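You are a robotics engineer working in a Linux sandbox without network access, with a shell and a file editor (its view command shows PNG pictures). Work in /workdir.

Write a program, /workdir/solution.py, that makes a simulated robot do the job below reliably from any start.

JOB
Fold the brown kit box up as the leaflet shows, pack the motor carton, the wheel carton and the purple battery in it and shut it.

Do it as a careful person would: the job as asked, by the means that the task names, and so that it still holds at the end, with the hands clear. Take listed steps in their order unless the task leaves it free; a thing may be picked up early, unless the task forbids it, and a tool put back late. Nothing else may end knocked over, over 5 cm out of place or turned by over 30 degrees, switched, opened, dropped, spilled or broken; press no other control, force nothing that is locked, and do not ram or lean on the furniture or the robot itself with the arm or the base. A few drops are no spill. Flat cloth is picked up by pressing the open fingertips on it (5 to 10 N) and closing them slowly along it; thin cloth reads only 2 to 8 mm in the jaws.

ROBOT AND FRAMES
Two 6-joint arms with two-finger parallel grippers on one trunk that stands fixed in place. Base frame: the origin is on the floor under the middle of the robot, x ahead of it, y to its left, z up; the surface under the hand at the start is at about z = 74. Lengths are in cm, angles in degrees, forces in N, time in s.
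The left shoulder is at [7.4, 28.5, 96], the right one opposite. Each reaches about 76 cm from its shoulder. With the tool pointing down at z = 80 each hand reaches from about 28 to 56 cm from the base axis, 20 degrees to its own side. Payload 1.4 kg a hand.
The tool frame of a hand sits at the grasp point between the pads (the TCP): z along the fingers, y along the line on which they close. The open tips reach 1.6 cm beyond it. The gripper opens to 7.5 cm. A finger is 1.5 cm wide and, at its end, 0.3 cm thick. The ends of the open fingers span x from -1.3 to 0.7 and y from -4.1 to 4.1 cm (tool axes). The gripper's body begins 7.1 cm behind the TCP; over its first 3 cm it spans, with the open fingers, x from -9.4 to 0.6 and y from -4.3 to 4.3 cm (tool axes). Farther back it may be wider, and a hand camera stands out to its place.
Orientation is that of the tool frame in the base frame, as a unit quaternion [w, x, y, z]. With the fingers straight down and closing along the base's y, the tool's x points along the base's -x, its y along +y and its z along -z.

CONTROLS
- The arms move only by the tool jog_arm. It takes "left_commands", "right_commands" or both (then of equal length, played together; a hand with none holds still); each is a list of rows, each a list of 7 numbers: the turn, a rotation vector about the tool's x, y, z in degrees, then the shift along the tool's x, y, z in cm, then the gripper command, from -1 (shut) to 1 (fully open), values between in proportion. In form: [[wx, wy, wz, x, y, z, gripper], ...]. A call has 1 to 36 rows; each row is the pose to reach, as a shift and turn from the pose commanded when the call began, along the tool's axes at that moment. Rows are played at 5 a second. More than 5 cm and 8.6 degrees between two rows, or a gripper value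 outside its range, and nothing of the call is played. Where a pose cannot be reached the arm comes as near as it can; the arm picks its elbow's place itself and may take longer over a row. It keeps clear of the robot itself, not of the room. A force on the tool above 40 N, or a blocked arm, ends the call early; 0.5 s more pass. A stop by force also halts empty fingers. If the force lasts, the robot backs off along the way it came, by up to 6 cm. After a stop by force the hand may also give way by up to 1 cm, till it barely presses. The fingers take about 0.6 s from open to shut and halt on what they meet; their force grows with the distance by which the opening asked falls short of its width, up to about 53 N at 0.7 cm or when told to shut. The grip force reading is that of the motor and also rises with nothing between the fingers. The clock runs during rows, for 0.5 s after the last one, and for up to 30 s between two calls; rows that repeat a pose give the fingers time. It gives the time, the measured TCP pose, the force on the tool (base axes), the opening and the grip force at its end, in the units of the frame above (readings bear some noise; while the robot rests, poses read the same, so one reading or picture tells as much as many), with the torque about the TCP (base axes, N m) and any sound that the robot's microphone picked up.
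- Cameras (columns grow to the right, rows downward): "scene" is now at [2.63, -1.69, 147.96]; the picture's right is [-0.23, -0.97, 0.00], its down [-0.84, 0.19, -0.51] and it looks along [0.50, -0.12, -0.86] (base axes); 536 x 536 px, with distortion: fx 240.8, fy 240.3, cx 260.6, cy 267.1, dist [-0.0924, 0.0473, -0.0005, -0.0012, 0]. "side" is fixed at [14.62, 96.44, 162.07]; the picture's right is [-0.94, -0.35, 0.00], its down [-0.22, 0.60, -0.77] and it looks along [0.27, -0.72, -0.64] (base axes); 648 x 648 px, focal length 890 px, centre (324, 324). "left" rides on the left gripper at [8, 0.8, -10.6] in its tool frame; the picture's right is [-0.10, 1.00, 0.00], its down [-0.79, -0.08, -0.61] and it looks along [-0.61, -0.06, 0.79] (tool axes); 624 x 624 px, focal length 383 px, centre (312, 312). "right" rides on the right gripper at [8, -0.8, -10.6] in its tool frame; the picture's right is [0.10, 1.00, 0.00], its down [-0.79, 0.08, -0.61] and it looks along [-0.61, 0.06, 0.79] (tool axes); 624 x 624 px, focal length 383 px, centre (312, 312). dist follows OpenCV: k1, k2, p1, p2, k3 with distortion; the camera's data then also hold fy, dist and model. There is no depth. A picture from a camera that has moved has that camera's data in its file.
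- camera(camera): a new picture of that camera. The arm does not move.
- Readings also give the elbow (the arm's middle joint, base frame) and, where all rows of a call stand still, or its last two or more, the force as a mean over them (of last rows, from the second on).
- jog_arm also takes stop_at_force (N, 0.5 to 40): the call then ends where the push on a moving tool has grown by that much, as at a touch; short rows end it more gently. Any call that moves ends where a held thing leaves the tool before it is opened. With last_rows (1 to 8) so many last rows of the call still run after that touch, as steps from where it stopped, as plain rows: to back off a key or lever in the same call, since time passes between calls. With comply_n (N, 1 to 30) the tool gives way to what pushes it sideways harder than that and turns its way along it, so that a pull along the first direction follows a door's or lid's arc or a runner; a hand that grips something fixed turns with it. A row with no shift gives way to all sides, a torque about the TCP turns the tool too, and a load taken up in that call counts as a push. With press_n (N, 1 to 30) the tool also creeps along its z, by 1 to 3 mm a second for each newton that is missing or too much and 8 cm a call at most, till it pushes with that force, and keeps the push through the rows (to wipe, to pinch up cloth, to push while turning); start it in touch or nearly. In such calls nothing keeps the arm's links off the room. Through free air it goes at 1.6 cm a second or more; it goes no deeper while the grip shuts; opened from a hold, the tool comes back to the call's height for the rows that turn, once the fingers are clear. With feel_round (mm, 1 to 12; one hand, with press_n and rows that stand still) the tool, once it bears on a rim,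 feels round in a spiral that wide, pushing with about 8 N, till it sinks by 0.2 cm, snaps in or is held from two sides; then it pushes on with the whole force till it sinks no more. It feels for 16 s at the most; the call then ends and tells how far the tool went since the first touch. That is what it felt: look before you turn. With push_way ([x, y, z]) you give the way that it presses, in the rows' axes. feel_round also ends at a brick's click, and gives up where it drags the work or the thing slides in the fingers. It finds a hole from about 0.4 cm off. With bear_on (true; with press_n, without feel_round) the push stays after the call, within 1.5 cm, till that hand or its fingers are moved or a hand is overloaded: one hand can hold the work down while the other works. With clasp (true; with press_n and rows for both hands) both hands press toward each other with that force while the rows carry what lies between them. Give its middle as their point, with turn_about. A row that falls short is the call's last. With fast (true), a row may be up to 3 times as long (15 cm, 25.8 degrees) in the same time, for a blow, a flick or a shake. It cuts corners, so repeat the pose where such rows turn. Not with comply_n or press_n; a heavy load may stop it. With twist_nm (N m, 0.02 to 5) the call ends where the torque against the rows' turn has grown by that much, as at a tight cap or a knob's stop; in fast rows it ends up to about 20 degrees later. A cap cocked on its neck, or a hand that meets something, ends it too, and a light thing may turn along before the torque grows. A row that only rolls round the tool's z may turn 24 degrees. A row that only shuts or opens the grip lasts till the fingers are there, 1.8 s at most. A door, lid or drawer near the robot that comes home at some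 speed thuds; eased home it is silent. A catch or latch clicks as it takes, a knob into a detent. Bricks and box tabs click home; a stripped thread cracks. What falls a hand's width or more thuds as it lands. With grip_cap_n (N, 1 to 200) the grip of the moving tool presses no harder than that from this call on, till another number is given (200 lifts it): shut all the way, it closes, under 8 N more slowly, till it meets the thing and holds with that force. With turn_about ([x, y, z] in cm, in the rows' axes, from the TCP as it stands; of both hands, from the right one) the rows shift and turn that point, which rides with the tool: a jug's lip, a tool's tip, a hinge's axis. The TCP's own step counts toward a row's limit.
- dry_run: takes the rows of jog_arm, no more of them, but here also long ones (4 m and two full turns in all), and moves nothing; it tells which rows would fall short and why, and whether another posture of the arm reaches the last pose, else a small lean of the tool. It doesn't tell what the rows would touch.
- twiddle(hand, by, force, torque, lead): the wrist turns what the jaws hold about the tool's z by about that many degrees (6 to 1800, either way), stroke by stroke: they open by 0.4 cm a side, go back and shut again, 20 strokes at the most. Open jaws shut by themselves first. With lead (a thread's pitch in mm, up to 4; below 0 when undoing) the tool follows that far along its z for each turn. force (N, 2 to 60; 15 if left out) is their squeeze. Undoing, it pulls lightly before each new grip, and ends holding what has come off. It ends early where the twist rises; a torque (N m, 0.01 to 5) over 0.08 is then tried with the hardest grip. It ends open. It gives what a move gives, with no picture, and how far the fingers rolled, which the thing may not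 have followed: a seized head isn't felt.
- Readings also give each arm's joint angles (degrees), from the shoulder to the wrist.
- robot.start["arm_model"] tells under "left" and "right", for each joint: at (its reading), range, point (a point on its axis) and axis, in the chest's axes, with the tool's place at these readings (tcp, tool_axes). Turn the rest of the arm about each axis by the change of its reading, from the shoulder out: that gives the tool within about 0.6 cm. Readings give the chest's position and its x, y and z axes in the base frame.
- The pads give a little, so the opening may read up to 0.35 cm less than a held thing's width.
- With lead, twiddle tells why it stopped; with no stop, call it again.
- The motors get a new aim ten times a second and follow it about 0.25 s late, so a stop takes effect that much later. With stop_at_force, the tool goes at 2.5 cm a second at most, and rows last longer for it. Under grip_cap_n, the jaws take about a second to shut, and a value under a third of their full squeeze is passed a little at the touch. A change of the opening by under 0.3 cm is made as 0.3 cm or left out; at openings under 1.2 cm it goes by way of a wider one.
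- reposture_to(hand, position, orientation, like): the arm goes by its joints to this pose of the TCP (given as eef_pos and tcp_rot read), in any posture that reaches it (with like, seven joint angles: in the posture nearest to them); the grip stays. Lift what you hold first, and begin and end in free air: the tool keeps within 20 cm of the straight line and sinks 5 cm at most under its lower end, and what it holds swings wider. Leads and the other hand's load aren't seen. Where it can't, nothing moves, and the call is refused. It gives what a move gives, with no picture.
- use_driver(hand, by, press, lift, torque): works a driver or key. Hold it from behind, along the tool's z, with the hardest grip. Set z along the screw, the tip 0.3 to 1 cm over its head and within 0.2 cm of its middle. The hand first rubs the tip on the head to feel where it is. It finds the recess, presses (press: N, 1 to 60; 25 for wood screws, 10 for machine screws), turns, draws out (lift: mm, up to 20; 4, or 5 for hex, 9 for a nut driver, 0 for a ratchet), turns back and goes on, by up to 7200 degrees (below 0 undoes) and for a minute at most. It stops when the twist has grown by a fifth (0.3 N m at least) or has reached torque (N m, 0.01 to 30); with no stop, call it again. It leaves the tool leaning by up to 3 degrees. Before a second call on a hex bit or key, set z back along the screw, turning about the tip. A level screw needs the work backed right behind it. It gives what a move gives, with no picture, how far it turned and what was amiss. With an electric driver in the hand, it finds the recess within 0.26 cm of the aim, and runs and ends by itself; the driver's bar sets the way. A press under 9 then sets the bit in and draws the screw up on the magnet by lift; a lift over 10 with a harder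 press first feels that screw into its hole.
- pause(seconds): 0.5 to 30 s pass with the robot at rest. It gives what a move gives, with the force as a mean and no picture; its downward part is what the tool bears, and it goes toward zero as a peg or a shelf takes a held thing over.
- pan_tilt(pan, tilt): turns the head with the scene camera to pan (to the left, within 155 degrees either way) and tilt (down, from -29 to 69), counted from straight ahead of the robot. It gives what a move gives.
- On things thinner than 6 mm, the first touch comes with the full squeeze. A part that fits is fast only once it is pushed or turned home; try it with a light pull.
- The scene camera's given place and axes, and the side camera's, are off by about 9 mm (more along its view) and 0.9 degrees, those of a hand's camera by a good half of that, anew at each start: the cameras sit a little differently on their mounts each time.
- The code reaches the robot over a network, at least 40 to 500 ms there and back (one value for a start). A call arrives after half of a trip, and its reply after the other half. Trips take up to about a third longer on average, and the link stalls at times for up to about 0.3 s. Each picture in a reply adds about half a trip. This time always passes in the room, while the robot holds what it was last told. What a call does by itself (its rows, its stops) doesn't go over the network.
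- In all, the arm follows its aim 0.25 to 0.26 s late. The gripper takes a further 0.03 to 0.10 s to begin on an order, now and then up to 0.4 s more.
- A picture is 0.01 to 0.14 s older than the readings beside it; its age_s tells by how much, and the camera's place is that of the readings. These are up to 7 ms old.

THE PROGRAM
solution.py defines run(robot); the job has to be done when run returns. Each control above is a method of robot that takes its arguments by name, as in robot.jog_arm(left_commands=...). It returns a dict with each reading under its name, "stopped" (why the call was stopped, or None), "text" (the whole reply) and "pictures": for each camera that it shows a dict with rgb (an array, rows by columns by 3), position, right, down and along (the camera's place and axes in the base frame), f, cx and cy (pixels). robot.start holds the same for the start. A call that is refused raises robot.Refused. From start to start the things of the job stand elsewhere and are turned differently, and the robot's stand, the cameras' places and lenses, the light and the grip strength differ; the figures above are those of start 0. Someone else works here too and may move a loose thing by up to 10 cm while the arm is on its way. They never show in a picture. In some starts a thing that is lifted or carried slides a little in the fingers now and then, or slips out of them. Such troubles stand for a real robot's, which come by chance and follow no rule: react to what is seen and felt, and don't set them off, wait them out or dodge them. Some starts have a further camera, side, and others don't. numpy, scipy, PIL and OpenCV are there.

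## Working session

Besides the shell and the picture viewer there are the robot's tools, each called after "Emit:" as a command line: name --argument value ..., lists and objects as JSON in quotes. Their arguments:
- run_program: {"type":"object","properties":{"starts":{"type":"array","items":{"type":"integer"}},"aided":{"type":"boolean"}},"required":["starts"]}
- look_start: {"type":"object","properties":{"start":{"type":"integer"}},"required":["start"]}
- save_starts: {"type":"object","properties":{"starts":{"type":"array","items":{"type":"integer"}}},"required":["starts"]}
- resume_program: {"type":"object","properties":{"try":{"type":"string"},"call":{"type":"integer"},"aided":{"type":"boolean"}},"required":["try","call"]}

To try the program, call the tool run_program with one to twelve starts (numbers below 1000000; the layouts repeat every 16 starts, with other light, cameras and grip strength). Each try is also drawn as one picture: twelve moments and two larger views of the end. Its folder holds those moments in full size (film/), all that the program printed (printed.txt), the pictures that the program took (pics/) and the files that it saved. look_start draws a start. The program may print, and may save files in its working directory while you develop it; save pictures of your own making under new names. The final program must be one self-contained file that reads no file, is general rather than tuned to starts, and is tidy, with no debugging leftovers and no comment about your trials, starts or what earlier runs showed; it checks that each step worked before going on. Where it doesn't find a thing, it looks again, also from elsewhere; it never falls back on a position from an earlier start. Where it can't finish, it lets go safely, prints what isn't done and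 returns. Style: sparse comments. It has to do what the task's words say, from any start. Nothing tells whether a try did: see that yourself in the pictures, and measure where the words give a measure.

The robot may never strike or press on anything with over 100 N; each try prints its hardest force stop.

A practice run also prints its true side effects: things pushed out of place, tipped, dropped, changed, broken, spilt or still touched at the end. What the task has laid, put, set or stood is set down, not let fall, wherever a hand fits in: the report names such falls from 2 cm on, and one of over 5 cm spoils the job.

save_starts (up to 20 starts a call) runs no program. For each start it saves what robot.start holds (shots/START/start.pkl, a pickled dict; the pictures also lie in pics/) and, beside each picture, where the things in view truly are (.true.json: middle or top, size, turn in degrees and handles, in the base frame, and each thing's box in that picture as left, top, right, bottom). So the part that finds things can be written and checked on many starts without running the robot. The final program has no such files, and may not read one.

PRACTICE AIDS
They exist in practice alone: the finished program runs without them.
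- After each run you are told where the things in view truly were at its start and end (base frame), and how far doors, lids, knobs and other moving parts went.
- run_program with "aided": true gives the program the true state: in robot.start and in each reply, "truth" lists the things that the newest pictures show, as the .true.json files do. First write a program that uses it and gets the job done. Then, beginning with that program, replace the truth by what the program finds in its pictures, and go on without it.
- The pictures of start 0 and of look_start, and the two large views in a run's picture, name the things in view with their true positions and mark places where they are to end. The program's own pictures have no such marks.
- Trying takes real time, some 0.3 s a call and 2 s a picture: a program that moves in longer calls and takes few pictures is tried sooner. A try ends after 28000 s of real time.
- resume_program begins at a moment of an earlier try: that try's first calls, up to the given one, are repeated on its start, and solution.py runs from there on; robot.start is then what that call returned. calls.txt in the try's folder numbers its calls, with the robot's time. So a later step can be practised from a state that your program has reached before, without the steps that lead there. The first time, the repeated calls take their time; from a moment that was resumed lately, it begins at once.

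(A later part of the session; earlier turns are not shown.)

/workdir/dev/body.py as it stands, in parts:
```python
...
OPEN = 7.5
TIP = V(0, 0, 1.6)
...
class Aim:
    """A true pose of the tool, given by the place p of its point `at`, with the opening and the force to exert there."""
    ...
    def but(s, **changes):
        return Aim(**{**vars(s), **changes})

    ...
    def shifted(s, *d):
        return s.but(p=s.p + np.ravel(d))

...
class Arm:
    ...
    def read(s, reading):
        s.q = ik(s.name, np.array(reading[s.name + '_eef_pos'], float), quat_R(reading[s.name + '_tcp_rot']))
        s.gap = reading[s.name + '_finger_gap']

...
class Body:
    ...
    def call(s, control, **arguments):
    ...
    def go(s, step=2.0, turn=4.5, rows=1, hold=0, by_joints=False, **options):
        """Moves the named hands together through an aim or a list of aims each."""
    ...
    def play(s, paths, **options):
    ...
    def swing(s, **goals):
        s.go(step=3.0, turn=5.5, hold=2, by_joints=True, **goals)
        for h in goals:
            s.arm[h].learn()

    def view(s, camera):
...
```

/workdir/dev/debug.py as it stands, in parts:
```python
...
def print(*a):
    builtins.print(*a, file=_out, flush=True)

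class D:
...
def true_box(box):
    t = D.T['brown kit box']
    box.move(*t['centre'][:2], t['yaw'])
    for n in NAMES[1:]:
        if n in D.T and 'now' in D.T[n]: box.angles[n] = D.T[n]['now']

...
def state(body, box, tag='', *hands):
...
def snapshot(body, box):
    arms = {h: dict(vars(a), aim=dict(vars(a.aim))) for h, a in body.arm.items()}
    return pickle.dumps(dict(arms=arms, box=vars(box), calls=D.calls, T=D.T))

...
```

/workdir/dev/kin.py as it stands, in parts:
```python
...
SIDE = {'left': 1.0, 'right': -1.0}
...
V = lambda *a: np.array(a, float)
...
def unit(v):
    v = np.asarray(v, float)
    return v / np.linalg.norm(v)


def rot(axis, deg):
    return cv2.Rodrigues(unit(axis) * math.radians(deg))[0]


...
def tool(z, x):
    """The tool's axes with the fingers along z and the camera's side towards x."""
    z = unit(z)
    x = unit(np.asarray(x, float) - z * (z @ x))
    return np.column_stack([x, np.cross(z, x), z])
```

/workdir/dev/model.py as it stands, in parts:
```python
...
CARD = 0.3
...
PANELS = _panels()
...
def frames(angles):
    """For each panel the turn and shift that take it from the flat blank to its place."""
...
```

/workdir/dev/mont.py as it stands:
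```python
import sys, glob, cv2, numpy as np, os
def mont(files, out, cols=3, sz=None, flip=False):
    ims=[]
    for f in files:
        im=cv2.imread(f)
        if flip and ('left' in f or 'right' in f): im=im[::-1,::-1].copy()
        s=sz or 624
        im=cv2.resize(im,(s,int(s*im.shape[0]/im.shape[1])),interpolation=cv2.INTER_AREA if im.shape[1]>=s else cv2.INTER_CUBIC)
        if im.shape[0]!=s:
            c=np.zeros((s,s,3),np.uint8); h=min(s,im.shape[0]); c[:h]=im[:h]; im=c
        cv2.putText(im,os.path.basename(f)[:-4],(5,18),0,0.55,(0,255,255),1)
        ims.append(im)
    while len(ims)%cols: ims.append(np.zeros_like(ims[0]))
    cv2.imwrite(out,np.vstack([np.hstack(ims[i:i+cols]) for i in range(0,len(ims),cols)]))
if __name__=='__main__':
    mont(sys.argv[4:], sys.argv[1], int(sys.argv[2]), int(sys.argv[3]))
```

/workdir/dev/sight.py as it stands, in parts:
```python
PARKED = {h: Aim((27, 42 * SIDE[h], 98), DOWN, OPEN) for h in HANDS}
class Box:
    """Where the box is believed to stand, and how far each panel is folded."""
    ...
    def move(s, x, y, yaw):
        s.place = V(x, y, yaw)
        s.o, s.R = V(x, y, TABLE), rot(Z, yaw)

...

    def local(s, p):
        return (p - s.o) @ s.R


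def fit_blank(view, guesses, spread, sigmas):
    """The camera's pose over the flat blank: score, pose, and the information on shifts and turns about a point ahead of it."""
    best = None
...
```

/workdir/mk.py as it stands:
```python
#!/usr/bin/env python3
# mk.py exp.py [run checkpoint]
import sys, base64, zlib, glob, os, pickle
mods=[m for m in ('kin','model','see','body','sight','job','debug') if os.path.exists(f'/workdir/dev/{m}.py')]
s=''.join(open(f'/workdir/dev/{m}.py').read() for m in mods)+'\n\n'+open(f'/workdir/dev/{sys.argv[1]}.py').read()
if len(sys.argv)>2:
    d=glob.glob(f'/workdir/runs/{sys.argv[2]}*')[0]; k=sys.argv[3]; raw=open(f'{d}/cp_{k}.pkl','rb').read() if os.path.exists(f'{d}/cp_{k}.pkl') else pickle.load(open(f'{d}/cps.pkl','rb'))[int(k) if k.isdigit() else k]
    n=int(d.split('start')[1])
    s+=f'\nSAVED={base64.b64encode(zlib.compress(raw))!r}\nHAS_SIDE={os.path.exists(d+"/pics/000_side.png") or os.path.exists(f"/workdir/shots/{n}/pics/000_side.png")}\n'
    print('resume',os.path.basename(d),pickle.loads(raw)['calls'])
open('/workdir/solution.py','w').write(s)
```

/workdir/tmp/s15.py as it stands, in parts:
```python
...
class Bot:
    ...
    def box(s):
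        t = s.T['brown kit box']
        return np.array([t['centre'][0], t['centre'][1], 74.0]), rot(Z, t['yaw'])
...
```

```bash
cd /workdir; cat dev/e31.py dev/e29.py dev/e32.py dev/e17.py; cat dev/mock.py; cat show.sh
```

```text
class Crease:
    def __init__(s, box, name, at, length):
        parent, hinge, _ = PANELS[name]
        R, t = frames(box.angles)[parent]
        n = V(*hinge[2:], 0)
        s.o = box.at(R @ (V(hinge[0], hinge[1], CARD / 2) + abs(np.cross(n, Z)) * at) + t)
        s.n, s.up, s.L, s.name = box.R @ R @ n, box.R @ R @ Z, length, name
        s.t = np.cross(s.n, s.up)

    def at(s, out, up):
        return s.o + s.n * out + s.up * up

MOCK = lambda body: type(body.robot).__name__ == 'Mock'

def fork(body, box, hand, c, lean, cam, cap=15, P=24, top=(8, 18, 30), inward=2):
    arm = body.arm[hand]
    x = c.t * np.sign(cam @ c.t)
    R0 = tool(-c.up - x * lean, x)
    o = np.sign(R0[:, 1] @ c.n)
    x = 0.6 * np.clip(lean * 10, -1, 1)
    def I(inner, up, f, g, F=0, share=0, gap=None, side=0):
        R = rot(c.t, f) @ R0
        return Aim(c.at(-inner + share * g * np.cos(np.radians(f)), CARD / 2 + up + share * g * np.sin(np.radians(f))), R, g if gap is None else gap, -c.up * F - c.n * side, V(x, o * g * (share - 0.5), 1.6))
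    g0 = min(7.5, c.L + 2.4)
    inner = g0 - 0.6 - c.L
    ang = lambda: D.T[c.name]['now'] + (D.T['inner wall']['now'] if c.name == 'wall top' else 0)
    log = []
    note = lambda: log.append(f"{ang():.0f}/{arm.gap:.2f}/{D.last[hand + '_gripper_force']:.0f}")
    body.swing(**{hand: I(inner, 3, -4, g0)})
    body.go(**{hand: [I(inner, 1.0, -4, g0), I(inner, 0, -4, g0), I(inner, 0, -4, g0, P * 0.75, 0.3)]}, step=0.7, hold=1, grip_cap_n=9)
    body.go(**{hand: I(inner, 0, -4, g0 - 0.6, P * 0.8, 0.25, gap=0)}, hold=3, grip_cap_n=9); note()
    inner = max(arm.gap + 0.3, c.L) - c.L
    def G(f):
        k = np.radians(f + 2.5)
        return inner * np.cos(k) + np.sqrt(max(c.L ** 2 - (inner * np.sin(k)) ** 2, 0))
    body.go(**{hand: I(inner, 0, -4, G(-4), P, 0.1, 0, inward)}, hold=1, grip_cap_n=9)
    f0, best = -4, 0
    for f in top:
        body.play({hand: [I(inner, 0, k, G(k), P, 0, 0, inward) for k in np.linspace(f0, f, 2 + int((f - f0) / 2.5))[1:]]}, grip_cap_n=cap)
        f0 = f; best = max(best, ang()); note()
        if arm.gap < c.L - 1.2 and not MOCK(body): break
    body.call('pause', seconds=2)
    body.go(**{hand: [I(inner, 0, f, 7.5, P * 0.7), I(inner, 0, f, 7.5, 0), I(inner, 3 + best / 20, f / 2, 7.5)]}, hold=1, grip_cap_n=200)
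    p0 = box.place; true_box(box)
    print(SHORT[c.name], 'lean', lean, 'cap', cap, ' '.join(log), f'rest {ang():.1f}', (box.place - p0).round(1))
    return best


def exp(body, box):
    body.view('side')
    for hand, name, at, L, lean, cam in (('left', 'right side', 3, 4.8, 0.05, Y), ('left', 'lid flap', 0, 3.95, 0.05, -X), ('left', 'right lid wing', 23, 3.95, 0.05, Y), ('left', 'left lid wing', 23, 3.95, 0.05, Y),
                                         ('right', 'wall top', 0, 5.15, 0.05, -X), ('right', 'left side', -3, 4.8, 0.05, -Y)):
        if hand == 'right' and name == 'wall top': body.swing(left=PARKED['left'])
        for k in range(2):
            true_box(box)
            try:
                if fork(body, box, hand, Crease(box, name, at, L), lean, cam, top=(8, 16, 24)) > 20 or MOCK(body): break
            except Trouble as e:
                print(name, e)
                if not MOCK(body): body.settle(hand, Aim(body.arm[hand].place() + 5 * Z, body.arm[hand].aim.R))
                break
    body.view('side')
exec_src = None
class Crease:
    def __init__(s, box, name, at, length):
        parent, hinge, _ = PANELS[name]
        R, t = frames(box.angles)[parent]
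        n = V(*hinge[2:], 0)
        s.o = box.at(R @ (V(hinge[0], hinge[1], CARD / 2) + abs(np.cross(n, Z)) * at) + t)
        s.n, s.up, s.L, s.name = box.R @ R @ n, box.R @ R @ Z, length, name
        s.t = np.cross(s.n, s.up)

    def at(s, out, up):
        return s.o + s.n * out + s.up * up


def edge(c, R, gap):
    pts = np.array([(x, y, 1.6) for x in (-0.6, 0.6) for y in ((-0.3, 0.3) if gap == 0 else np.sign(R[:, 1] @ c.n) * (gap / 2 + V(0, 0.3)))])
    low, lead = (pts @ R.T @ c.up).min(), (pts @ R.T @ c.n).min()
    at = pts.mean(0); at = at + R.T @ (c.up * (low - R @ at @ c.up) + c.n * (lead - R @ at @ c.n))
    def S(a, N=0, T=0, out=0, up=0, down=0):
        co, si = np.cos(np.radians(a)), np.sin(np.radians(a))
        return Aim(c.at(c.L * co + 0.15 * si + out, c.L * si - 0.15 * co + up), R, gap, c.n * (-N * co - T * si) + c.up * (-N * si + T * co - down), at)
    return S


def exp(body, box):
    mock = type(body.robot).__name__ == 'Mock'
    body.view('side'); true_box(box)
    H = lambda F=0, N=0, up=0: Aim(box.at(-4.5, 4, 0.3 + up), box.R @ tool(V(0, 0.85, -1), -Y), 7.5, box.R @ V(N, 0, -F), V(0.6, 0, 1.6))
    t = lambda a: V(-np.tan(np.radians(a)), 0, -1)
    G = {'pad0': (tool(t(0), Y), 7.5), 'pad+8': (tool(t(8), Y), 7.5), 'back0': (tool(t(0), Y), 0), 'back-10': (tool(t(-10), Y), 0), 'back7': (tool(t(7) - 0.25 * Y, Y), 0),
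         '+x-5': (tool(t(-5), -X), 0), '+x-15': (tool(t(-15), -X), 0), '-x0': (tool(t(0), V(0.8, 0.6, 0)), 0)}
    body.swing(right=H(up=4))
    for name, (R, gap) in G.items():
        for N in (5,):
            p0 = box.place; true_box(box)
            S = edge(Crease(box, 'right side', 4, 4.8), box.R @ R, gap)
            log = [(box.place - p0).round(1)]
            try:
                body.swing(left=S(0, out=0.6, up=3))
                body.go(right=[H(), H(14), H(14, N / 2)], left=[S(0, out=0.6), S(0, out=0.6, down=2), S(0, N=N + 1, down=2)], step=0.7, hold=1)
                log.append(body.arm['left'].force().round(1) @ box.R)
                for a in (4, 8, 11, 14, 17, 20, 23, 26):
                    body.go(left=S(a, N=N, T=1.5), rows=2); th = D.T['right side']['now']; log.append(f"{th:.1f}/{np.degrees((body.arm['left'].place()[2] - TABLE) / 4.8):.1f}")
                    if (a > 11 and th < 1.5 or th > 11) and not mock: break
                log.append(body.arm['left'].force().round(1) @ box.R)
                body.go(right=[H(14, N / 2), H(14), H(0), H(up=1)], left=[S(0, N=N, down=2), S(0), S(0, out=1), S(0, out=1, up=3)])
            except Trouble as e:
                log.append(str(e)[:60])
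                if not mock:
                    body.settle('left', Aim(box.at(14, 4, 5), body.arm['left'].aim.R)); body.settle('right', H(up=3))
            print(name, N, *log, 'rest', D.T['right side']['now'])
def exp(body, box):
    body.view('side'); true_box(box)
    for P, drag, goal in ((7, 0.3, (39, 13, 0)), (4, 0.3, (43, 16, 10)), (12, 0.3, (39, 13, 0)), (7, 0.5, (43, 16, -10))):
        spots = {'left': V(0, 18, CARD), 'right': V(0, -8, CARD)}
        Rs = {h: tool(V(0.1, -0.25 * SIDE[h], -1), -X) for h in HANDS}
        stages = [Box(*(box.place + (goal - box.place) * t)) for t in np.linspace(0, 1, 5)]
        up, path = {}, {}
        for h in HANDS:
            pts = [b.at(spots[h]) for b in stages]
            way = unit(pts[-1] - pts[0])
            A = Aim(pts[0], Rs[h])
            up[h] = A.shifted(0, 0, 3)
            path[h] = [A, A.but(F=-P * Z)] + [A.but(p=p, F=P * (drag * way - Z)) for p in pts] + [A.but(p=pts[-1], F=-P * Z), A.but(p=pts[-1]), A.but(p=pts[-1] + 3 * Z)]
        body.swing(**up)
        body.go(**{h: p[:7] for h, p in path.items()}, step=1, hold=2)
        state(body, Box(*goal), f'P {P}', *HANDS)
        body.go(**{h: p[7:] for h, p in path.items()}, step=1)
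        state(body, Box(*goal), f'P {P}')
        true_box(box)
def exp(body, box):
    def S(a, r, T=0, f=-4, out=0):
        R = box.R @ rot(Y, -f) @ tool(V(0, -0.45, -1), Y)
        c, s = np.cos(np.radians(a)), np.sin(np.radians(a))
        return Aim(box.at(9.15 + r * c + .15 * s + out, 4, r * s - .15 * c + .15), R, 7.5, box.R @ V(-T * s, 0, T * c), V(0, 3.75, 1.6))
    st = lambda t: state(body, box, t)
    body.view('side'); true_box(box)
    for a, T, t in ((95, 3.5, 30), (95, 3.5, 90), (120, 4.5, 0), (120, 4.5, 3), (120, 4.5, 10), (120, 4.5, 30), (140, 5, 3), (140, 5, 30)):
        body.go(left=[S(90, 3.6, 2), S(min(a, 110), 3.6, T), S(a, 3.6, T)], rows=3); st(f'a {a} T {T}')
        if t:
            for k in range(0, t, 30): body.call('pause', seconds=min(t, 30))
            st(f'held {t}')
        body.go(left=[S(min(a, 110), 3.6, 2), S(90, 3.6), S(90, 3.6, out=3)], rows=3); st('   released')
import sys, json, glob, os, runpy, pickle
sys.path.insert(0,'/workdir/dev')
from kin import *
import coll
class Mock:
    body=None
    class Refused(Exception): pass
    def __init__(s, n):
        s.start=pickle.load(open(f'/workdir/shots/{n}/start.pkl','rb'))
        T={}
        for f in glob.glob(f'/workdir/shots/{n}/pics/*.true.json'):
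            for t in json.load(open(f))['things']: T[t['name']]=t
        if len(sys.argv)>4: T['brown kit box']['centre'][:2]=map(float,sys.argv[2:4]); T['brown kit box']['yaw']=float(sys.argv[4])
        s.start['truth']=list(T.values()); s.trace=[]; s.near={}
        s.cur=dict(s.start,text='clock: 0'); s.P={h:(np.array(s.start[h+'_eef_pos']),quat_R(s.start[h+'_tcp_rot'])) for h in HANDS}
    def resume(s, body, T):
        s.cur['truth']=list(T.values())
        for h,a in body.arm.items(): s.P[h]=fk(h,a.sent); s.put(h,*fk(h,a.q))
    def put(s,h,p,R): s.cur[h+'_eef_pos']=list(p); s.cur[h+'_tcp_rot']=R_quat(R)
    def reposture_to(s,hand,position,orientation):
        s.P[hand]=np.array(position),quat_R(orientation); s.put(hand,*s.P[hand]); return dict(s.cur)
    def jog_arm(s, left_commands=None, right_commands=None, **kw):
        part=sys._getframe(3).f_locals['part']; hands=sys._getframe(3).f_locals['hands']; body=sys._getframe(3).f_locals['s']
        f=sys._getframe(3); 
        while f.f_code.co_name in ('play','go','swing','<lambda>'): f=f.f_back
        for row in part:
            Q={h:(row[hands.index(h)][0],row[hands.index(h)][2]) if h in hands else (body.arm[h].sent,body.arm[h].aim) for h in HANDS}
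            A={h:ik(h,Q[h][1].tcp,Q[h][1].R) for h in HANDS}; g={h:Q[h][1].gap for h in HANDS}
            v=[coll.apart(A['left'],A['right'],*g.values()),coll.apart(Q['left'][0],Q['right'][0],*g.values()),min(min(coll.plate(h,A[h],g[h]),coll.plate(h,Q[h][0],g[h])) for h in HANDS),min(coll.floor(h,A[h],g[h]) for h in HANDS),min(body.arm[h].room(Q[h][1]) for h in HANDS)]
            k=f'{f.f_code.co_name}:{f.f_lineno}'; s.near[k]=np.minimum(s.near.get(k,99),v)
        for row in part: s.trace.append({h:(dict(vars(row[hands.index(h)][2])) if h in hands else dict(vars(body.arm[h].aim))) for h in HANDS})
        for h,rows in (('left',left_commands),('right',right_commands)):
            if rows is None: continue
            assert 1<=len(rows)<=36
            p0,R0=s.P[h]; pp,Rp=p0,R0
            for row in rows:
                R=R0@turned(row[:3]); p=p0+R0@row[3:6]
                k=3 if kw.get('fast') else 1
                assert np.linalg.norm(p-pp)<=5*k and np.linalg.norm(rotvec(R.T@Rp))<=8.6*k, ('row too long',np.linalg.norm(p-pp),np.linalg.norm(rotvec(R.T@Rp)))
                pp,Rp=p,R
            s.P[h]=(p,R); s.put(h,*fk(h,body.arm[h].joints(part[-1][hands.index(h)][2]))); s.cur[h+'_finger_gap']=(rows[-1][6]+1)*3.75
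        s.cur['clock']+=len(part)*0.2+0.7
        return dict(s.cur)
    def camera(s,camera): return dict(pictures={camera:s.start['pictures'].get(camera,s.start['pictures']['scene'])},truth=s.cur['truth'])
    def pause(s,seconds): return s.cur
    def pan_tilt(s,**k): return s.cur
if __name__=='__main__':
    os.chdir('/workdir/tmp')
    m=Mock(int(sys.argv[1])); runpy.run_path('/workdir/solution.py')['run'](m); pickle.dump(m.trace,open('trace.pkl','wb'))
    bad=[l for l in open('out.txt') if 'FAILED' in l]
    print(bad or 'mock ok', round(m.cur['clock']))
    for k,v in m.near.items():
        if (v<(1.5,1.5,1,0.5,4)).any(): print('  near',k,'arms/sent/plate/table/joint',v.round(1))
#!/bin/bash
# show.sh [cols] [size]: output and pictures of the newest run
R=${RUN:-$(ls -d runs/* | tail -1)}; echo $R; cat $R/out.txt 2>/dev/null | cut -c1-260; tail -5 $R/printed.txt | cut -c1-300
F=$(ls $R/pics/*.png | grep -v /000_); [ -n "$F" ] && python3 dev/mont.py tmp/a.png ${1:-4} ${2:-480} $F
```

```bash
cd /workdir; cat dev/e16.py dev/coll.py dev/lib.py; ls start0/pics; ls shots/0/pics; ls runs | tail -5; python3 - <<'E'
import json
d=json.load(open('/workdir/shots/11/pics/000_scene.true.json'))
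for t in d['things']: print(t)
E
```

```text
def exp(body, box):
    R = box.R @ rot(Y, 4) @ tool(V(0, -0.45, -1), Y)
    def S(a, r, N=0, T=0, up=0, out=0):
        c, s = np.cos(np.radians(a)), np.sin(np.radians(a))
        return Aim(box.at(9.15 + r * c + out, 4, r * s + up), R, 7.5, box.R @ V(-N * c - T * s, 0, -N * s + T * c), V(0, 3.75, 1.6))
    st = lambda t: state(body, box, t, 'left')
    D.calls = 55; body.settle('left', S(0, 5.4, up=8)); body.view('side'); true_box(box)
    H = Aim(box.at(-7, -1, 0.3), box.R @ tool(V(0.2, 1.0, -1), -Y))
    body.swing(left=S(0, 5.4, up=6), right=H.shifted(0, 0, 5))
    body.go(right=[H, H.but(F=(0, 0, -14))], step=1); state(body, box, 'hold', 'right')
    body.view('side')
    for top in (60, 90, 90, 130, 165):
        true_box(box); a0 = box.angles['right side']
        if a0 < 10 and type(body.robot).__name__ != 'Mock': break
        c, s = np.cos(np.radians(a0)), np.sin(np.radians(a0))
        e = min(4.8 * s - 0.2, 1.5)
        d = S(a0, 4.8, up=-e, out=0.8)
        body.go(left=[d.shifted(0, 0, 4), d, d.but(F=(0, 0, -4 * (a0 < 15)))], step=1)
        body.go(left=S(a0, 4.8, up=-e).but(F=box.R @ V(-3, 0, -2 * (a0 < 15))), hold=1, step=0.3); st('in')
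        for a1 in np.arange(a0 // 20 * 20 + 20, top + 19, 20):
            a1 = min(a1, top)
            path = []
            for a in np.linspace(a0, a1, 5)[1:]:
                N = np.interp(a, (0, 30, 60, 80), (6, 6, 3, 0)) * (1 if e < 0.5 else 0.6)
                if a <= 90: path.append(S(a, 4.8, N, np.interp(a, (0, 60), (0.5, 2.5)), up=-e))
                else: path.append(S(a, 4.8 - max(e, 1.2), 0, 2.5, up=0.3 * (a - 90) / 90))
            body.go(left=path); st(f'a {a1:.0f}'); a0 = a1
        if top > 100: body.view('side')
        cur = body.arm['left'].aim
        body.go(left=[S(a, 3.8, 0, 1) for a in range(int(top), 89, -15)] + [S(90, 3.5, out=6)] if top > 80 else [cur.but(F=(0, 0, 0)).shifted(box.R @ V(2, 0, 0))], step=1); st('released')
        body.call('pause', seconds=5); st('after 5 s')
        body.go(left=S(0, 5.4, up=7))
    body.call('pause', seconds=30); st('after 30 s')
    body.view('side')
import numpy as np
from kin import *
_S=[('t',(0,0,0.5),1.0,1),('t',(-1.5,0,-3),1.8,1),('t',(-6,0,-6),2,1),('t',(-1,0,-6),2,1),('t',(-4.4,0,-9),4.5,0),('t',(-4.4,0,-13),3.5,0),('t',(8,0,-11),3,0),('t',(3,0,-11),2,0),('t',(7,0,-14),2,0),
   ('4',(7.4,0,0),3,0),('4',(7.4,0,5.5),3.3,0),('4',(0,2,0),3.5,0),('4',(0,-2,0),3.5,0),('4',(3.5,0,4),3,0),('f',(-6,0,0),3,0),('f',(-12,0,0),3,0),('f',(-18,0,0),3,0),('f',(-24.5,0,-6),4.5,0)]
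_S=[(k,c,r,sg*f) for k,c,r,f in _S for sg in ((1,-1) if f else (1,))]
RAD=np.array([s[2] for s in _S])
def balls(h,q,gap):
    p,R,(sh,el,j4,w,R4)=fk(h,q,True); R3=R4@rot(Y,-q[3])
    return np.array([p+R@(V(*c)+Y*f*gap/2) if k=='t' else j4+R4@V(*c) if k=='4' else j4+R3@V(*c) for k,c,_,f in _S])
def apart(ql,qr,gl,gr):
    a,b=balls('left',ql,gl),balls('right',qr,gr)
    return (np.linalg.norm(a[:,None]-b[None],axis=2)-RAD[:,None]-RAD[None]).min()
def plate(h,q,gap):
    a=balls(h,q,gap)[:-2]; d=np.maximum(np.maximum(a-(16,45,89.3),V(-20,-45,83)-a),0)
    return (np.linalg.norm(d,axis=1)-RAD[:-2]).min()
def floor(h,q,gap):
    return (balls(h,q,gap)[4:,2]-RAD[4:]).min()-74
import sys,pickle,json,glob,os,time
for _f in ('kin','model','see','body','sight'): exec(open(f'/workdir/dev/{_f}.py').read())
np.set_printoptions(suppress=True,linewidth=200,precision=2)
def draw(view,pose,angles,scores=None,edges=None,k=1):
    im=cv2.resize(view.rgb[...,::-1],None,fx=k,fy=k,interpolation=cv2.INTER_CUBIC).copy()
    e=Edges(view,pose,angles,2); sc=e.score(np.zeros(len(e.ids)))
    for p,s in zip(e.uv,sc): cv2.circle(im,(int((p[0]+.5)*k*8-4),int((p[1]+.5)*k*8-4)),10,(0,255,0) if s>0.3 else (0,0,255) if s<-0.3 else (0,255,255),-1,cv2.LINE_AA,3)
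    return im
def grid(ims,cols,sz=None,out='/workdir/tmp/a.png'):
    ims=[cv2.resize(i,(sz,sz),interpolation=cv2.INTER_AREA) if sz else i for i in ims]
    while len(ims)%cols: ims.append(ims[0]*0)
    cv2.imwrite(out,np.vstack([np.hstack(ims[i:i+cols]) for i in range(0,len(ims),cols)]))
def start(n): return pickle.load(open(f'/workdir/shots/{n}/start.pkl','rb'))
def truth(n):
    return {t['name'].replace('brown kit box ',''):t for f in glob.glob(f'/workdir/shots/{n}/pics/*.true.json') for t in json.load(open(f))['things']}
def truebox(T): t=T['brown kit box']; return Box(*t['centre'][:2],t['yaw'])
000_left.json
000_left.png
000_right.json
000_right.png
000_scene.json
000_scene.png
000_side.json
000_side.png
000_left.json
000_left.png
000_left.true.json
000_right.json
000_right.png
000_right.true.json
000_scene.json
000_scene.png
000_scene.true.json
000_side.json
000_side.png
000_side.true.json
044_start11
045_start11
046_start11
047_start11
048_start11
{'name': 'brown kit box', 'centre': [38.7, 5.2, 74.1], 'size': [18.3, 17.3, 0.3], 'yaw': 9.0, 'tilt': 0, 'foot_top_z': [74.0, 74.3], 'box': [192, 246, 249, 304]}
{'name': 'motor carton', 'centre': [48.6, -21.8, 75.9], 'size': [6.2, 3.2, 3.0], 'yaw': -85.0, 'tilt': 0, 'foot_top_z': [74.4, 77.4], 'box': [279, 230, 297, 243]}
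{'name': 'brown kit box inside', 'top': [38.7, 5.4, 74.3], 'size': [15.6, 13.6], 'yaw': 9.0}
{'name': 'wheel carton', 'centre': [41.2, -22.2, 75.6], 'size': [4.4, 4.4, 2.4], 'yaw': -85.0, 'tilt': 0, 'foot_top_z': [74.4, 76.8], 'box': [285, 246, 302, 261]}
{'name': 'purple battery', 'centre': [33.7, -22.6, 75.2], 'size': [4.8, 2.6, 1.7], 'yaw': -90.0, 'tilt': 0, 'foot_top_z': [74.4, 76.1], 'box': [291, 267, 307, 277]}
{'name': 'blue parts tray', 'centre': [41.2, -22.2, 74.6], 'size': [11.5, 24.0, 1.2], 'yaw': -87.0, 'tilt': 0, 'foot_top_z': [74.0, 75.2], 'box': [270, 225, 318, 288]}
{'name': 'brown kit box inner wall', 'centre': [41.3, -11.1, 74.1], 'handles': [[41.5, -12.6, 74.1]], 'moves': 'turns', 'axis': [-0.99, -0.15, 0.0], 'pivot': [40.9, -8.7, 74.1], 'now': 0.0, 'shut_open': [90.0, 0.0], 'box': [249, 239, 277, 282]}
{'name': 'brown kit box left side', 'centre': [27.3, 3.4, 74.1], 'moves': 'turns', 'axis': [-0.15, 0.99, 0.0], 'pivot': [29.7, 3.8, 74.1], 'now': 0.0, 'shut_open': [90.0, 0.0], 'box': [199, 288, 253, 316]}
{'name': 'brown kit box left front ear', 'centre': [29.0, -7.7, 74.1], 'handles': [[30.4, -9.8, 74.1]], 'moves': 'turns', 'axis': [-0.99, -0.15, 0.0], 'pivot': [28.5, -4.8, 74.1], 'now': -0.0, 'shut_open': [90.0, 0.0], 'box': [249, 284, 268, 300]}
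{'name': 'brown kit box wall top', 'centre': [40.9, -8.4, 74.1], 'moves': 'turns', 'axis': [-0.99, -0.15, 0.0], 'pivot': [40.8, -8.1, 74.1], 'now': -0.0, 'shut_open': [90.0, 0.0], 'box': [248, 241, 264, 283]}
{'name': 'brown kit box front wall', 'centre': [40.4, -5.7, 74.1], 'moves': 'turns', 'axis': [-0.99, -0.15, 0.0], 'pivot': [40.1, -3.3, 74.1], 'now': -0.0, 'shut_open': [90.0, 0.0], 'box': [240, 241, 263, 288]}
{'name': 'brown kit box left back ear', 'centre': [25.6, 14.3, 74.1], 'handles': [[26.3, 16.5, 74.1]], 'moves': 'turns', 'axis': [0.99, 0.15, 0.0], 'pivot': [26.0, 11.7, 74.1], 'now': 0.0, 'shut_open': [90.0, 0.0], 'box': [183, 303, 203, 319]}
{'name': 'brown kit box back wall', 'centre': [37.0, 16.2, 74.1], 'moves': 'turns', 'axis': [0.99, 0.15, 0.0], 'pivot': [37.4, 13.8, 74.1], 'now': -0.0, 'shut_open': [90.0, 0.0], 'box': [175, 259, 199, 307]}
{'name': 'brown kit box right front ear', 'centre': [51.9, -4.1, 74.1], 'handles': [[51.8, -6.4, 74.1]], 'moves': 'turns', 'axis': [-0.99, -0.15, 0.0], 'pivot': [51.5, -1.2, 74.1], 'now': -0.0, 'shut_open': [90.0, 0.0], 'box': [238, 232, 249, 242]}
{'name': 'brown kit box left lid wing', 'centre': [24.9, 25.3, 74.1], 'handles': [[23.4, 26.2, 74.1]], 'moves': 'turns', 'axis': [-0.15, 0.99, 0.0], 'pivot': [26.8, 25.3, 74.1], 'now': 0.0, 'shut_open': [90.0, 0.0], 'box': [136, 306, 183, 331]}
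{'name': 'brown kit box right side', 'centre': [50.1, 7.0, 74.1], 'moves': 'turns', 'axis': [0.15, -0.99, 0.0], 'pivot': [47.8, 6.6, 74.1], 'now': 0.0, 'shut_open': [90.0, 0.0]}
```

View /workdir/start0/pics/000_side.png

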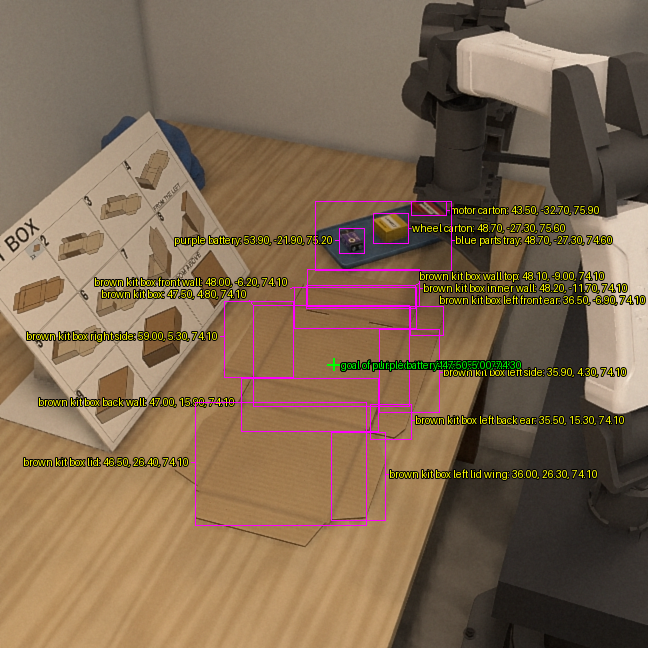

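```bash
cd /workdir; ls tmp | head -60 | tr '\n' ' '; python3 - <<'E'
import re
s=open('dev/sight.py').read()
s=s.replace("""    def local(s, p):
        return (p - s.o) @ s.R
""","""    def local(s, p):
        return (p - s.o) @ s.R

    def aim(s, p, R, gap=0.0, F=(0, 0, 0), at=TIP):
        return Aim(s.at(p), s.R @ R, gap, s.R @ F, at)
""")
open('dev/sight.py','w').write(s)
E
cat > dev/job.py <<'E'


OTHER = {'left': 'right', 'right': 'left'}
MOMENT = 22.0  # N cm at which a long crease yields
sin, cos = lambda a: math.sin(math.radians(a)), lambda a: math.cos(math.radians(a))


class Crease:
    """A crease in the box's frame at a place along it, with the way out along the flat panel and the way it folds."""
    def __init__(s, box, name, along, length):
        parent, hinge, _ = PANELS[name]
        R, t = frames(box.angles)[parent]
        n = V(*hinge[2:], 0)
        s.o = R @ (V(hinge[0], hinge[1], CARD / 2) + abs(np.cross(n, Z)) * along) + t
        s.n, s.up, s.length, s.name = R @ n, R @ Z, length, name
        s.t = np.cross(s.n, s.up)

    def way(s, angle):
        return s.n * cos(angle) + s.up * sin(angle)

    def at(s, angle, radius=None):
        """A point on the outer face of the panel, folded that far."""
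        return s.o + s.way(angle) * (radius or s.length) - s.way(angle + 90) * CARD / 2


def leaning(hand, degrees, out=0):
    """The fingers lean away from the other hand and close across the box."""
    return tool(V(math.tan(math.radians(out)), -SIDE[hand] * math.tan(math.radians(degrees)), -1), SIDE[hand] * Y)


def drag(body, box, goal):
    stages = [Box(*(box.place + (goal - box.place) * t)) for t in np.linspace(0, 1, 5)]
    paths = {}
    for h, v in (('left', 18), ('right', -8)):
        points = [b.at(0, v, CARD) for b in stages]
        pull = 7 * (0.5 * unit(points[-1] - points[0]) - Z)
        a, b = (Aim(p, tool(V(0.1, -0.25 * SIDE[h], -1), -X)) for p in (points[0], points[-1]))
        paths[h] = [a.shifted(3 * Z), a, a.but(F=-7 * Z), *(a.but(p=p, F=pull) for p in points), b.but(F=pull), b.but(F=-7 * Z), b, b.shifted(4 * Z)]
    body.swing(**{h: p[0] for h, p in paths.items()})
    body.go(**{h: p[1:] for h, p in paths.items()}, step=1)
    box.move(*goal)


def fork(body, box, hand, c, camera, top=30, press=26):
    """Lifts a flat panel: one fingertip pins the card behind the crease, the other catches the edge, and the hand rolls."""
    arm = body.arm[hand]
    x = c.t * np.sign(camera @ c.t)
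    upright = tool(-Z - 0.05 * x, x)
    outer = np.sign(upright[:, 1] @ c.n)
    span = min(OPEN, c.length + 2.4)
    inner = span - 0.6 - c.length

    def aim(roll, span, gap, down=0, share=0, inward=0, up=0):
        p = c.o - c.n * inner + c.way(roll) * share * span + Z * (CARD / 2 + up)
        return box.aim(p, rot(c.t, roll) @ upright, gap, -Z * down - c.n * inward, V(0.3, outer * span * (share - 0.5), 1.6))

    def rolled(roll):
        span = inner * cos(roll + 2.5) + math.sqrt(c.length ** 2 - (inner * sin(roll + 2.5)) ** 2)
        return aim(roll, span, 0, press, inward=2)
    body.swing(**{hand: aim(-4, span, span, up=3)})
    body.go(**{hand: [aim(-4, span, span, up=1), aim(-4, span, span), aim(-4, span, span, 18, 0.3)]}, step=0.7, hold=1, grip_cap_n=9)
    body.go(**{hand: aim(-4, span - 0.6, 0, 19, 0.25)}, hold=3, grip_cap_n=9)
    inner = max(arm.gap + 0.3 - c.length, 0)
    body.go(**{hand: rolled(-4)}, hold=1, grip_cap_n=9)
    roll = -4
    for goal, cap in ((8, 15), (16, 22), (24, 24), (top, 24)):
        body.play({hand: [rolled(a) for a in np.linspace(roll, goal, 5)[1:]]}, grip_cap_n=cap)
        roll = goal
        state(body, box, f'fork {roll}', hand)  #DEV
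        if arm.gap < c.length - 1.2 and not MOCK(body):
            break
    body.call('pause', seconds=2)
    span = arm.aim.at[1] * -2 * outer
    body.go(**{hand: [aim(roll, span, span + 1, 12), aim(roll, OPEN, OPEN), aim(roll / 2, OPEN, OPEN, up=4)]}, hold=1, grip_cap_n=200)


def holder(box, hand, u, v, lean=40, gap=OPEN):
    """The aims that set a hand on the floor and press it down."""
    down = box.aim((u, v, CARD), leaning(hand, lean), gap, at=V(0.6, 0, 1.6))
    return [down.shifted(5 * Z), down, down.but(F=-14 * Z)]


def raise_side(body, box, name, top=135):
    s = 1 if name == 'right side' else -1
    hand = 'left' if s > 0 else 'right'
    other = OTHER[hand]
    c = Crease(box, name, 2.0 * s, 4.8)
    R = rot(c.t, -4) @ leaning(hand, 24, 0 if s > 0 else 8)
    pad = V(0, np.sign(R[:, 1] @ c.n) * OPEN / 2, 1.6)
    first = box.angles[name]
    depth = min(c.at(first)[2], 1.3)

    def aim(a):
        if a > 90:
            return box.aim(c.at(a, 3.6), R, OPEN, c.way(a + 90) * MOMENT / 3.6, pad)
        slope = min(20, 90 - a)
        return box.aim(c.at(a) - Z * np.interp(a, (50, 90), (depth, 1.2)), R, OPEN, c.way(180 - slope) * min(MOMENT / 4.8 / sin(a + slope), 8), pad)
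    hold = holder(box, other, -s * (3 if s > 0 else 3), -1.0 * s)
    out = box.R @ c.n
    begin = aim(first).but(F=np.zeros(3))
    body.swing(**{hand: begin.shifted(out + 5 * Z), other: hold[0]})
    body.go(**{hand: [begin.shifted(out + Z), begin.shifted(out), begin], other: hold[1:]}, step=1)
    sweep = [aim(a) for a in np.linspace(first, top, 13)]
    for part in (sweep[:4], sweep[4:8], sweep[8:]):
        body.go(**{hand: part, other: [hold[2].but(F=hold[2].F - a.F * (0.5, 0.5, 0)) for a in part]}, step=0.7)
        state(body, box, 'sweep', hand)  #DEV
    body.call('pause', seconds=3)
    state(body, box, 'held', hand)  #DEV
    back = [aim(a).but(F=np.zeros(3)) for a in (115, 91)]
    body.go(**{hand: back + [back[1].shifted(2.5 * out), back[1].shifted(2.5 * out + 4 * Z)], other: [hold[2], hold[2], hold[1], hold[0]]}, step=1.2)
E
cat >> dev/debug.py <<'E'


MOCK = lambda body: type(body.robot).__name__ == 'Mock'
def look(body, box, **fake):
    if MOCK(body):
        box.angles.update({k.replace('_', ' '): v for k, v in fake.items()}); return
    body.view('side' if globals().get('HAS_SIDE', True) else 'scene')
    state(body, box, 'look')
    true_box(box)
    D.cps[D.calls] = snapshot(body, box)
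E
cat > dev/e33.py <<'E'
def exp(body, box):
    look(body, box)
    drag(body, box, V(38.5, 12, 0))
    body.swing(right=PARKED['right'])
    look(body, box)
    fork(body, box, 'left', Crease(box, 'right side', 2, 4.8), Y)
    look(body, box, right_side=16)
    fork(body, box, 'left', Crease(box, 'left side', 2, 4.8), Y)
    look(body, box, left_side=16)
    raise_side(body, box, 'right side')
    look(body, box, right_side=75)
    raise_side(body, box, 'left side')
    look(body, box, left_side=75)
E
./mk.py e33 020_start11 cal; python3 dev/mock.py 11
```

```text
a.png all_scene.png all_side.png b.png b1.py c1.py c2.py c3.py c4.py col.pkl cp_cal.pkl cps.pkl f1.pkl f1.py f2.py g1.pkl g1.py g2.py g3.py g4.py g5.py j1.py log.pkl o.py out.txt s1.py s15.py s2.py s3.py t1.py t2.py top.py trace.pkl z1.py resume 020_start11 29
mock ok 90
  near raise_side:774 arms/sent/plate/table/joint [ 0.9  1.   2.8  7.2 15.8]
  near raise_side:778 arms/sent/plate/table/joint [-1.8 -0.5  4.7  2.2 43.2]
  near raise_side:783 arms/sent/plate/table/joint [-1.5 -0.4  6.1  2.2 35.1]
```

```bash
cd /workdir; sed -i 's/hold = holder(box, other, -s \* (3 if s > 0 else 3), -1.0 \* s)/hold = holder(box, other, -4 * s, -2.0 * s, gap=5.0)/; s/R = rot(c.t, -4) @ leaning(hand, 24,/R = rot(c.t, -4) @ leaning(hand, 30,/' dev/job.py; ./mk.py e33 020_start11 cal; python3 dev/mock.py 11
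```

```text
resume 020_start11 29
mock ok 90
  near raise_side:778 arms/sent/plate/table/joint [-0.2  0.3  4.7  2.2 44.1]
  near raise_side:783 arms/sent/plate/table/joint [ 0.1  1.6  6.   2.2 37.8]
```

Emit:
resume_program --try "020_start11" --call 29 --aided true

```text
start 11: the program ran to its end; ended at 116 s after 14 calls; force stops 0; side effects: none; picture: runs/049_start11/film.png
truly, at the start (base frame, cm): brown kit box middle [38.7, 5.2, 74.1], turned 9.0 degrees; motor carton middle [48.6, -21.8, 75.9], turned -85.0 degrees; brown kit box inside top [38.7, 5.4, 74.3], turned 9.0 degrees; wheel carton middle [41.2, -22.2, 75.6], turned -85.0 degrees; purple battery middle [33.7, -22.6, 75.2], turned -90.0 degrees; blue parts tray middle [41.2, -22.2, 74.6], turned -87.0 degrees; brown kit box inner wall middle [41.3, -11.1, 74.1], turned to 0.0 degrees (shut 90.0, open 0.0); brown kit box left side middle [27.3, 3.4, 74.1], turned to 0.0 degrees (shut 90.0, open 0.0); brown kit box left front ear middle [29.0, -7.7, 74.1], turned to -0.0 degrees (shut 90.0, open 0.0); brown kit box wall top middle [40.9, -8.4, 74.1], turned to -0.0 degrees (shut 90.0, open 0.0); brown kit box front wall middle [40.4, -5.7, 74.1], turned to -0.0 degrees (shut 90.0, open 0.0); brown kit box left back ear middle [25.6, 14.3, 74.1], turned to 0.0 degrees (shut 90.0, open 0.0); brown kit box back wall middle [37.0, 16.2, 74.1], turned to -0.0 degrees (shut 90.0, open 0.0); brown kit box right front ear middle [51.9, -4.1, 74.1], turned to -0.0 degrees (shut 90.0, open 0.0); brown kit box left lid wing middle [24.9, 25.3, 74.1], turned to 0.0 degrees (shut 90.0, open 0.0); brown kit box right side middle [50.1, 7.0, 74.1], turned to 0.0 degrees (shut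 90.0, open 0.0)
truly, at the end (base frame, cm): brown kit box middle [39.2, 10.2, 74.1], turned 3.0 degrees; motor carton middle [48.6, -21.8, 75.9], turned -85.0 degrees; brown kit box inside top [39.2, 10.4, 74.3], turned 3.0 degrees; wheel carton middle [41.2, -22.2, 75.6], turned -85.0 degrees; purple battery middle [33.7, -22.6, 75.2], turned -90.0 degrees; brown kit box right side middle [50.7, 10.8, 74.6], turned to 10.4 degrees (shut 90.0, open 0.0); brown kit box right back ear middle [50.1, 21.8, 74.6], turned to 0.1 degrees (shut 90.0, open 0.0); brown kit box right front ear middle [51.2, -0.5, 74.6], turned to 0.1 degrees (shut 90.0, open 0.0); brown kit box back wall middle [38.6, 21.3, 74.2], turned to 0.1 degrees (shut 90.0, open 0.0); brown kit box front wall middle [39.7, -0.9, 74.2], turned to 0.0 degrees (shut 90.0, open 0.0); brown kit box wall top middle [39.9, -3.6, 74.2], turned to 0.0 degrees (shut 90.0, open 0.0); brown kit box right lid wing middle [48.7, 32.6, 74.2], turned to 0.4 degrees (shut 90.0, open 0.0); box leaflet middle [69.7, 18.1, 87.3], turned -85.0 degrees; brown kit box inner wall middle [40.0, -6.3, 74.2], turned to 0.0 degrees (shut 90.0, open 0.0); brown kit box left side middle [27.6, 9.6, 74.2], turned to 0.1 degrees (shut 90.0, open 0.0); brown kit box lid middle [38.1, 31.8, 74.2], turned to -0.1 degrees (shut 90.0, open 0.0)
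truly, parts that move: brown kit box inner wall turns from 90 (shut) to 0 (open) degrees: 0 at the start, 0 to 0 on the way, 0 at the end; brown kit box left side turns from 90 (shut) to 0 (open) degrees: 0 at the start, 0 to 0.1 on the way, 0.1 at the end; brown kit box left front ear turns from 90 (shut) to 0 (open) degrees: -0 at the start, -0 to -0 on the way, 0 at the end; brown kit box wall top turns from 90 (shut) to 0 (open) degrees: -0 at the start, -0 to -0 on the way, 0 at the end; brown kit box front wall turns from 90 (shut) to 0 (open) degrees: -0 at the start, -0 to -0 on the way, 0 at the end; brown kit box left back ear turns from 90 (shut) to 0 (open) degrees: 0 at the start, 0 to 0 on the way, 0 at the end; brown kit box back wall turns from 90 (shut) to 0 (open) degrees: -0 at the start, -0 to 0.2 on the way, 0.1 at the end; brown kit box right front ear turns from 90 (shut) to 0 (open) degrees: -0 at the start, -0 to 0.1 on the way, 0.1 at the end
```

```bash
cd /workdir; ./show.sh 3 520
```

```text
runs/049_start11
[30 84s] look: box 0.2 -0.0 0.1 y0 t0 | 
[34 99s] look: box 0.6 -1.8 0.2 y3 t0 | 
[39 112s] fork 8: box 0.3 -0.0 0.1 y0 t0 | RS 13 | l 7.6,1.9,-0.4 e -0.2,-0.1,-0.7 F -3,-0,-21 g 5.4/13
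[40 113s] fork 16: box 0.2 -0.0 0.1 y0 t0 | RS 20 | l 7.8,1.9,-0.6 e -0.1,-0.1,-0.9 F -4,-0,-19 g 4.4/18
[41 114s] fork 24: box 0.2 -0.0 0.1 y0 t0 | RS 27 | l 7.8,1.8,-0.7 e -0.1,-0.2,-1.0 F -5,-0,-18 g 4.4/24
   !! 42 stopped in row 4 (left hand): the arm was blocked (hand on something outside); the commanded pose is now the measured one
FAILED stopped in row 4 (left hand): the arm was blocked (hand on something outside); the commanded pose is now the measured one ['exp:903', 'fork:740', 'play:523']
[42 116s] at failure: box 0.1 -0.0 0.1 y0 t0 | RS 10 | l 10.7,1.6,1.2 e 0.0,0.0,0.0 F -0,-0,1 g 3.9/0 | r -15.0,-51.3,24.1 e -0.2,0.1,0.1 F -0,-0,-1 g 7.5/0
```

```bash
cd /workdir; python3 - <<'E'
s=open('dev/job.py').read()
i=s.index('def holder')
s=s[:i]+'''def holder(box, hand, u, v, lean=40, gap=OPEN, press=14):
    """The aims that set a hand on the floor and press it down."""
    down = box.aim((u, v, CARD), leaning(hand, lean), gap, at=V(0.6, 0, 1.6))
    return [down.shifted(5 * Z), down, down.but(F=-press * Z)]


def raise_side(body, box, name, top=135, most=10, press=20, slope0=14):
    s = 1 if name == 'right side' else -1
    hand = 'left' if s > 0 else 'right'
    other = OTHER[hand]
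    c = Crease(box, name, 1.0 * s, 4.8)
    R = rot(c.t, -4) @ leaning(hand, 30, 0 if s > 0 else 8)
    pad = V(0.6, np.sign(R[:, 1] @ c.n) * OPEN / 2, 1.6)
    first = box.angles[name]
    depth = min(c.at(first)[2], 1.3)

    def aim(a):
        if a > 90:
            return box.aim(c.at(a, 3.6), R, OPEN, c.way(a + 90) * MOMENT / 3.6, pad)
        slope = min(np.interp(a - first, (0, 12), (-8, slope0)), 90 - a)
        return box.aim(c.at(a) - Z * np.interp(a, (50, 90), (depth, 1.2)), R, OPEN, c.way(180 - slope) * min(MOMENT / 4.8 / sin(min(a + slope0, 90)), most), pad)
    hold = holder(box, other, -4 * s, -1.0 * s, gap=5.0, press=press)
    out = box.R @ c.n
    begin = aim(first).but(F=-2 * Z * (first < 14))
    body.swing(**{hand: begin.shifted(out + 5 * Z).but(F=np.zeros(3)), other: hold[0]})
    body.go(**{hand: [begin.shifted(0.7 * out + Z).but(F=np.zeros(3)), begin.shifted(0.7 * out), begin], other: hold[1:]}, step=1)
    for part in (first + V(0, 0, 4), first + V(8, 12), first + V(16, 20), first + V(25, 30), np.linspace(first + 38, top, 8)):
        part = [aim(a) for a in part]
        body.go(**{hand: part, other: [hold[2].but(F=hold[2].F - a.F * (0.55, 0.55, 0)) for a in part]}, step=0.7)
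        state(body, box, 'sweep', hand)  #DEV
        if top < 60 and D.T[name]['now'] > 25: break
    else:
        body.call('pause', seconds=3)
        state(body, box, 'held', hand)  #DEV
    back = [aim(a).but(F=np.zeros(3)) for a in ((115, 91) if top > 90 else (20, 20))]
    body.go(**{hand: back + [back[1].shifted(2.5 * out), back[1].shifted(2.5 * out + 4 * Z)], other: [hold[2], hold[2], hold[1], hold[0]]}, step=1.2)
'''
open('dev/job.py','w').write(s)
E
cat > dev/e33.py <<'E'
def exp(body, box):
    true_box(box)
    raise_side(body, box, 'right side')
    look(body, box, right_side=75)
    raise_side(body, box, 'left side')
    look(body, box, left_side=75)
E
./mk.py e33 049 34; python3 dev/mock.py 11
```

```text
resume 049_start11 34
mock ok 40
  near raise_side:778 arms/sent/plate/table/joint [-1.3  0.2  5.1  2.2 45.9]
  near raise_side:785 arms/sent/plate/table/joint [-1.   0.6  6.6  2.2 40. ]
```

Emit:
resume_program --try "049_start11" --call 34 --aided true

```text
start 11: the program ran to its end; ended at 109 s after 4 calls; force stops 0; side effects: kit box is still touched; kit box right side is still touched; picture: runs/050_start11/film.png
truly, at the start (base frame, cm): brown kit box middle [38.7, 5.2, 74.1], turned 9.0 degrees; motor carton middle [48.6, -21.8, 75.9], turned -85.0 degrees; brown kit box inside top [38.7, 5.4, 74.3], turned 9.0 degrees; wheel carton middle [41.2, -22.2, 75.6], turned -85.0 degrees; purple battery middle [33.7, -22.6, 75.2], turned -90.0 degrees; blue parts tray middle [41.2, -22.2, 74.6], turned -87.0 degrees; brown kit box inner wall middle [41.3, -11.1, 74.1], turned to 0.0 degrees (shut 90.0, open 0.0); brown kit box left side middle [27.3, 3.4, 74.1], turned to 0.0 degrees (shut 90.0, open 0.0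); brown kit box left front ear middle [29.0, -7.7, 74.1], turned to -0.0 degrees (shut 90.0, open 0.0); brown kit box wall top middle [40.9, -8.4, 74.1], turned to -0.0 degrees (shut 90.0, open 0.0); brown kit box front wall middle [40.4, -5.7, 74.1], turned to -0.0 degrees (shut 90.0, open 0.0); brown kit box left back ear middle [25.6, 14.3, 74.1], turned to 0.0 degrees (shut 90.0, open 0.0); brown kit box back wall middle [37.0, 16.2, 74.1], turned to -0.0 degrees (shut 90.0, open 0.0); brown kit box right front ear middle [51.9, -4.1, 74.1], turned to -0.0 degrees (shut 90.0, open 0.0); brown kit box left lid wing middle [24.9, 25.3, 74.1], turned to 0.0 degrees (shut 90.0, open 0.0); brown kit box right side middle [50.1, 7.0, 74.1], turned to 0.0 degrees (shut 90.0, open 0.0)
truly, at the end (base frame, cm): brown kit box middle [39.1, 10.2, 74.1], turned 3.0 degrees; brown kit box inside top [39.1, 10.4, 74.3], turned 3.0 degrees; wheel carton middle [41.2, -22.2, 75.6], turned -85.0 degrees; purple battery middle [33.7, -22.6, 75.2], turned -90.0 degrees; brown kit box right side middle [50.6, 10.8, 74.2], turned to 0.2 degrees (shut 90.0, open 0.0); brown kit box left side middle [27.5, 9.7, 74.2], turned to 0.1 degrees (shut 90.0, open 0.0); brown kit box right back ear middle [50.1, 21.8, 74.2], turned to 0.0 degrees (shut 90.0, open 0.0); brown kit box front wall middle [39.6, -0.8, 74.2], turned to 0.0 degrees (shut 90.0, open 0.0); brown kit box left front ear middle [28.1, -1.6, 74.2], turned to 0.0 degrees (shut 90.0, open 0.0); brown kit box wall top middle [39.8, -3.6, 74.2], turned to 0.0 degrees (shut 90.0, open 0.0); brown kit box right front ear middle [51.2, -0.4, 74.2], turned to 0.1 degrees (shut 90.0, open 0.0); brown kit box back wall middle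 [38.6, 21.3, 74.2], turned to 0.1 degrees (shut 90.0, open 0.0); brown kit box left back ear middle [27.0, 20.7, 74.2], turned to 0.0 degrees (shut 90.0, open 0.0); brown kit box inner wall middle [39.9, -6.3, 74.2], turned to 0.0 degrees (shut 90.0, open 0.0); brown kit box right lid wing middle [48.6, 32.7, 74.2], turned to 0.4 degrees (shut 90.0, open 0.0); box leaflet middle [69.7, 18.1, 87.3], turned -85.0 degrees
truly, parts that move: brown kit box inner wall turns from 90 (shut) to 0 (open) degrees: 0 at the start, 0 to 0 on the way, 0 at the end; brown kit box left side turns from 90 (shut) to 0 (open) degrees: 0 at the start, 0 to 0.1 on the way, 0.1 at the end; brown kit box left front ear turns from 90 (shut) to 0 (open) degrees: -0 at the start, -0 to -0 on the way, 0 at the end; brown kit box wall top turns from 90 (shut) to 0 (open) degrees: -0 at the start, -0 to -0 on the way, 0 at the end; brown kit box front wall turns from 90 (shut) to 0 (open) degrees: -0 at the start, -0 to -0 on the way, 0 at the end; brown kit box left back ear turns from 90 (shut) to 0 (open) degrees: 0 at the start, 0 to 0 on the way, 0 at the end; brown kit box back wall turns from 90 (shut) to 0 (open) degrees: -0 at the start, -0 to 0.1 on the way, 0.1 at the end; brown kit box right front ear turns from 90 (shut) to 0 (open) degrees: -0 at the start, -0 to 0.1 on the way, 0.1 at the end
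```

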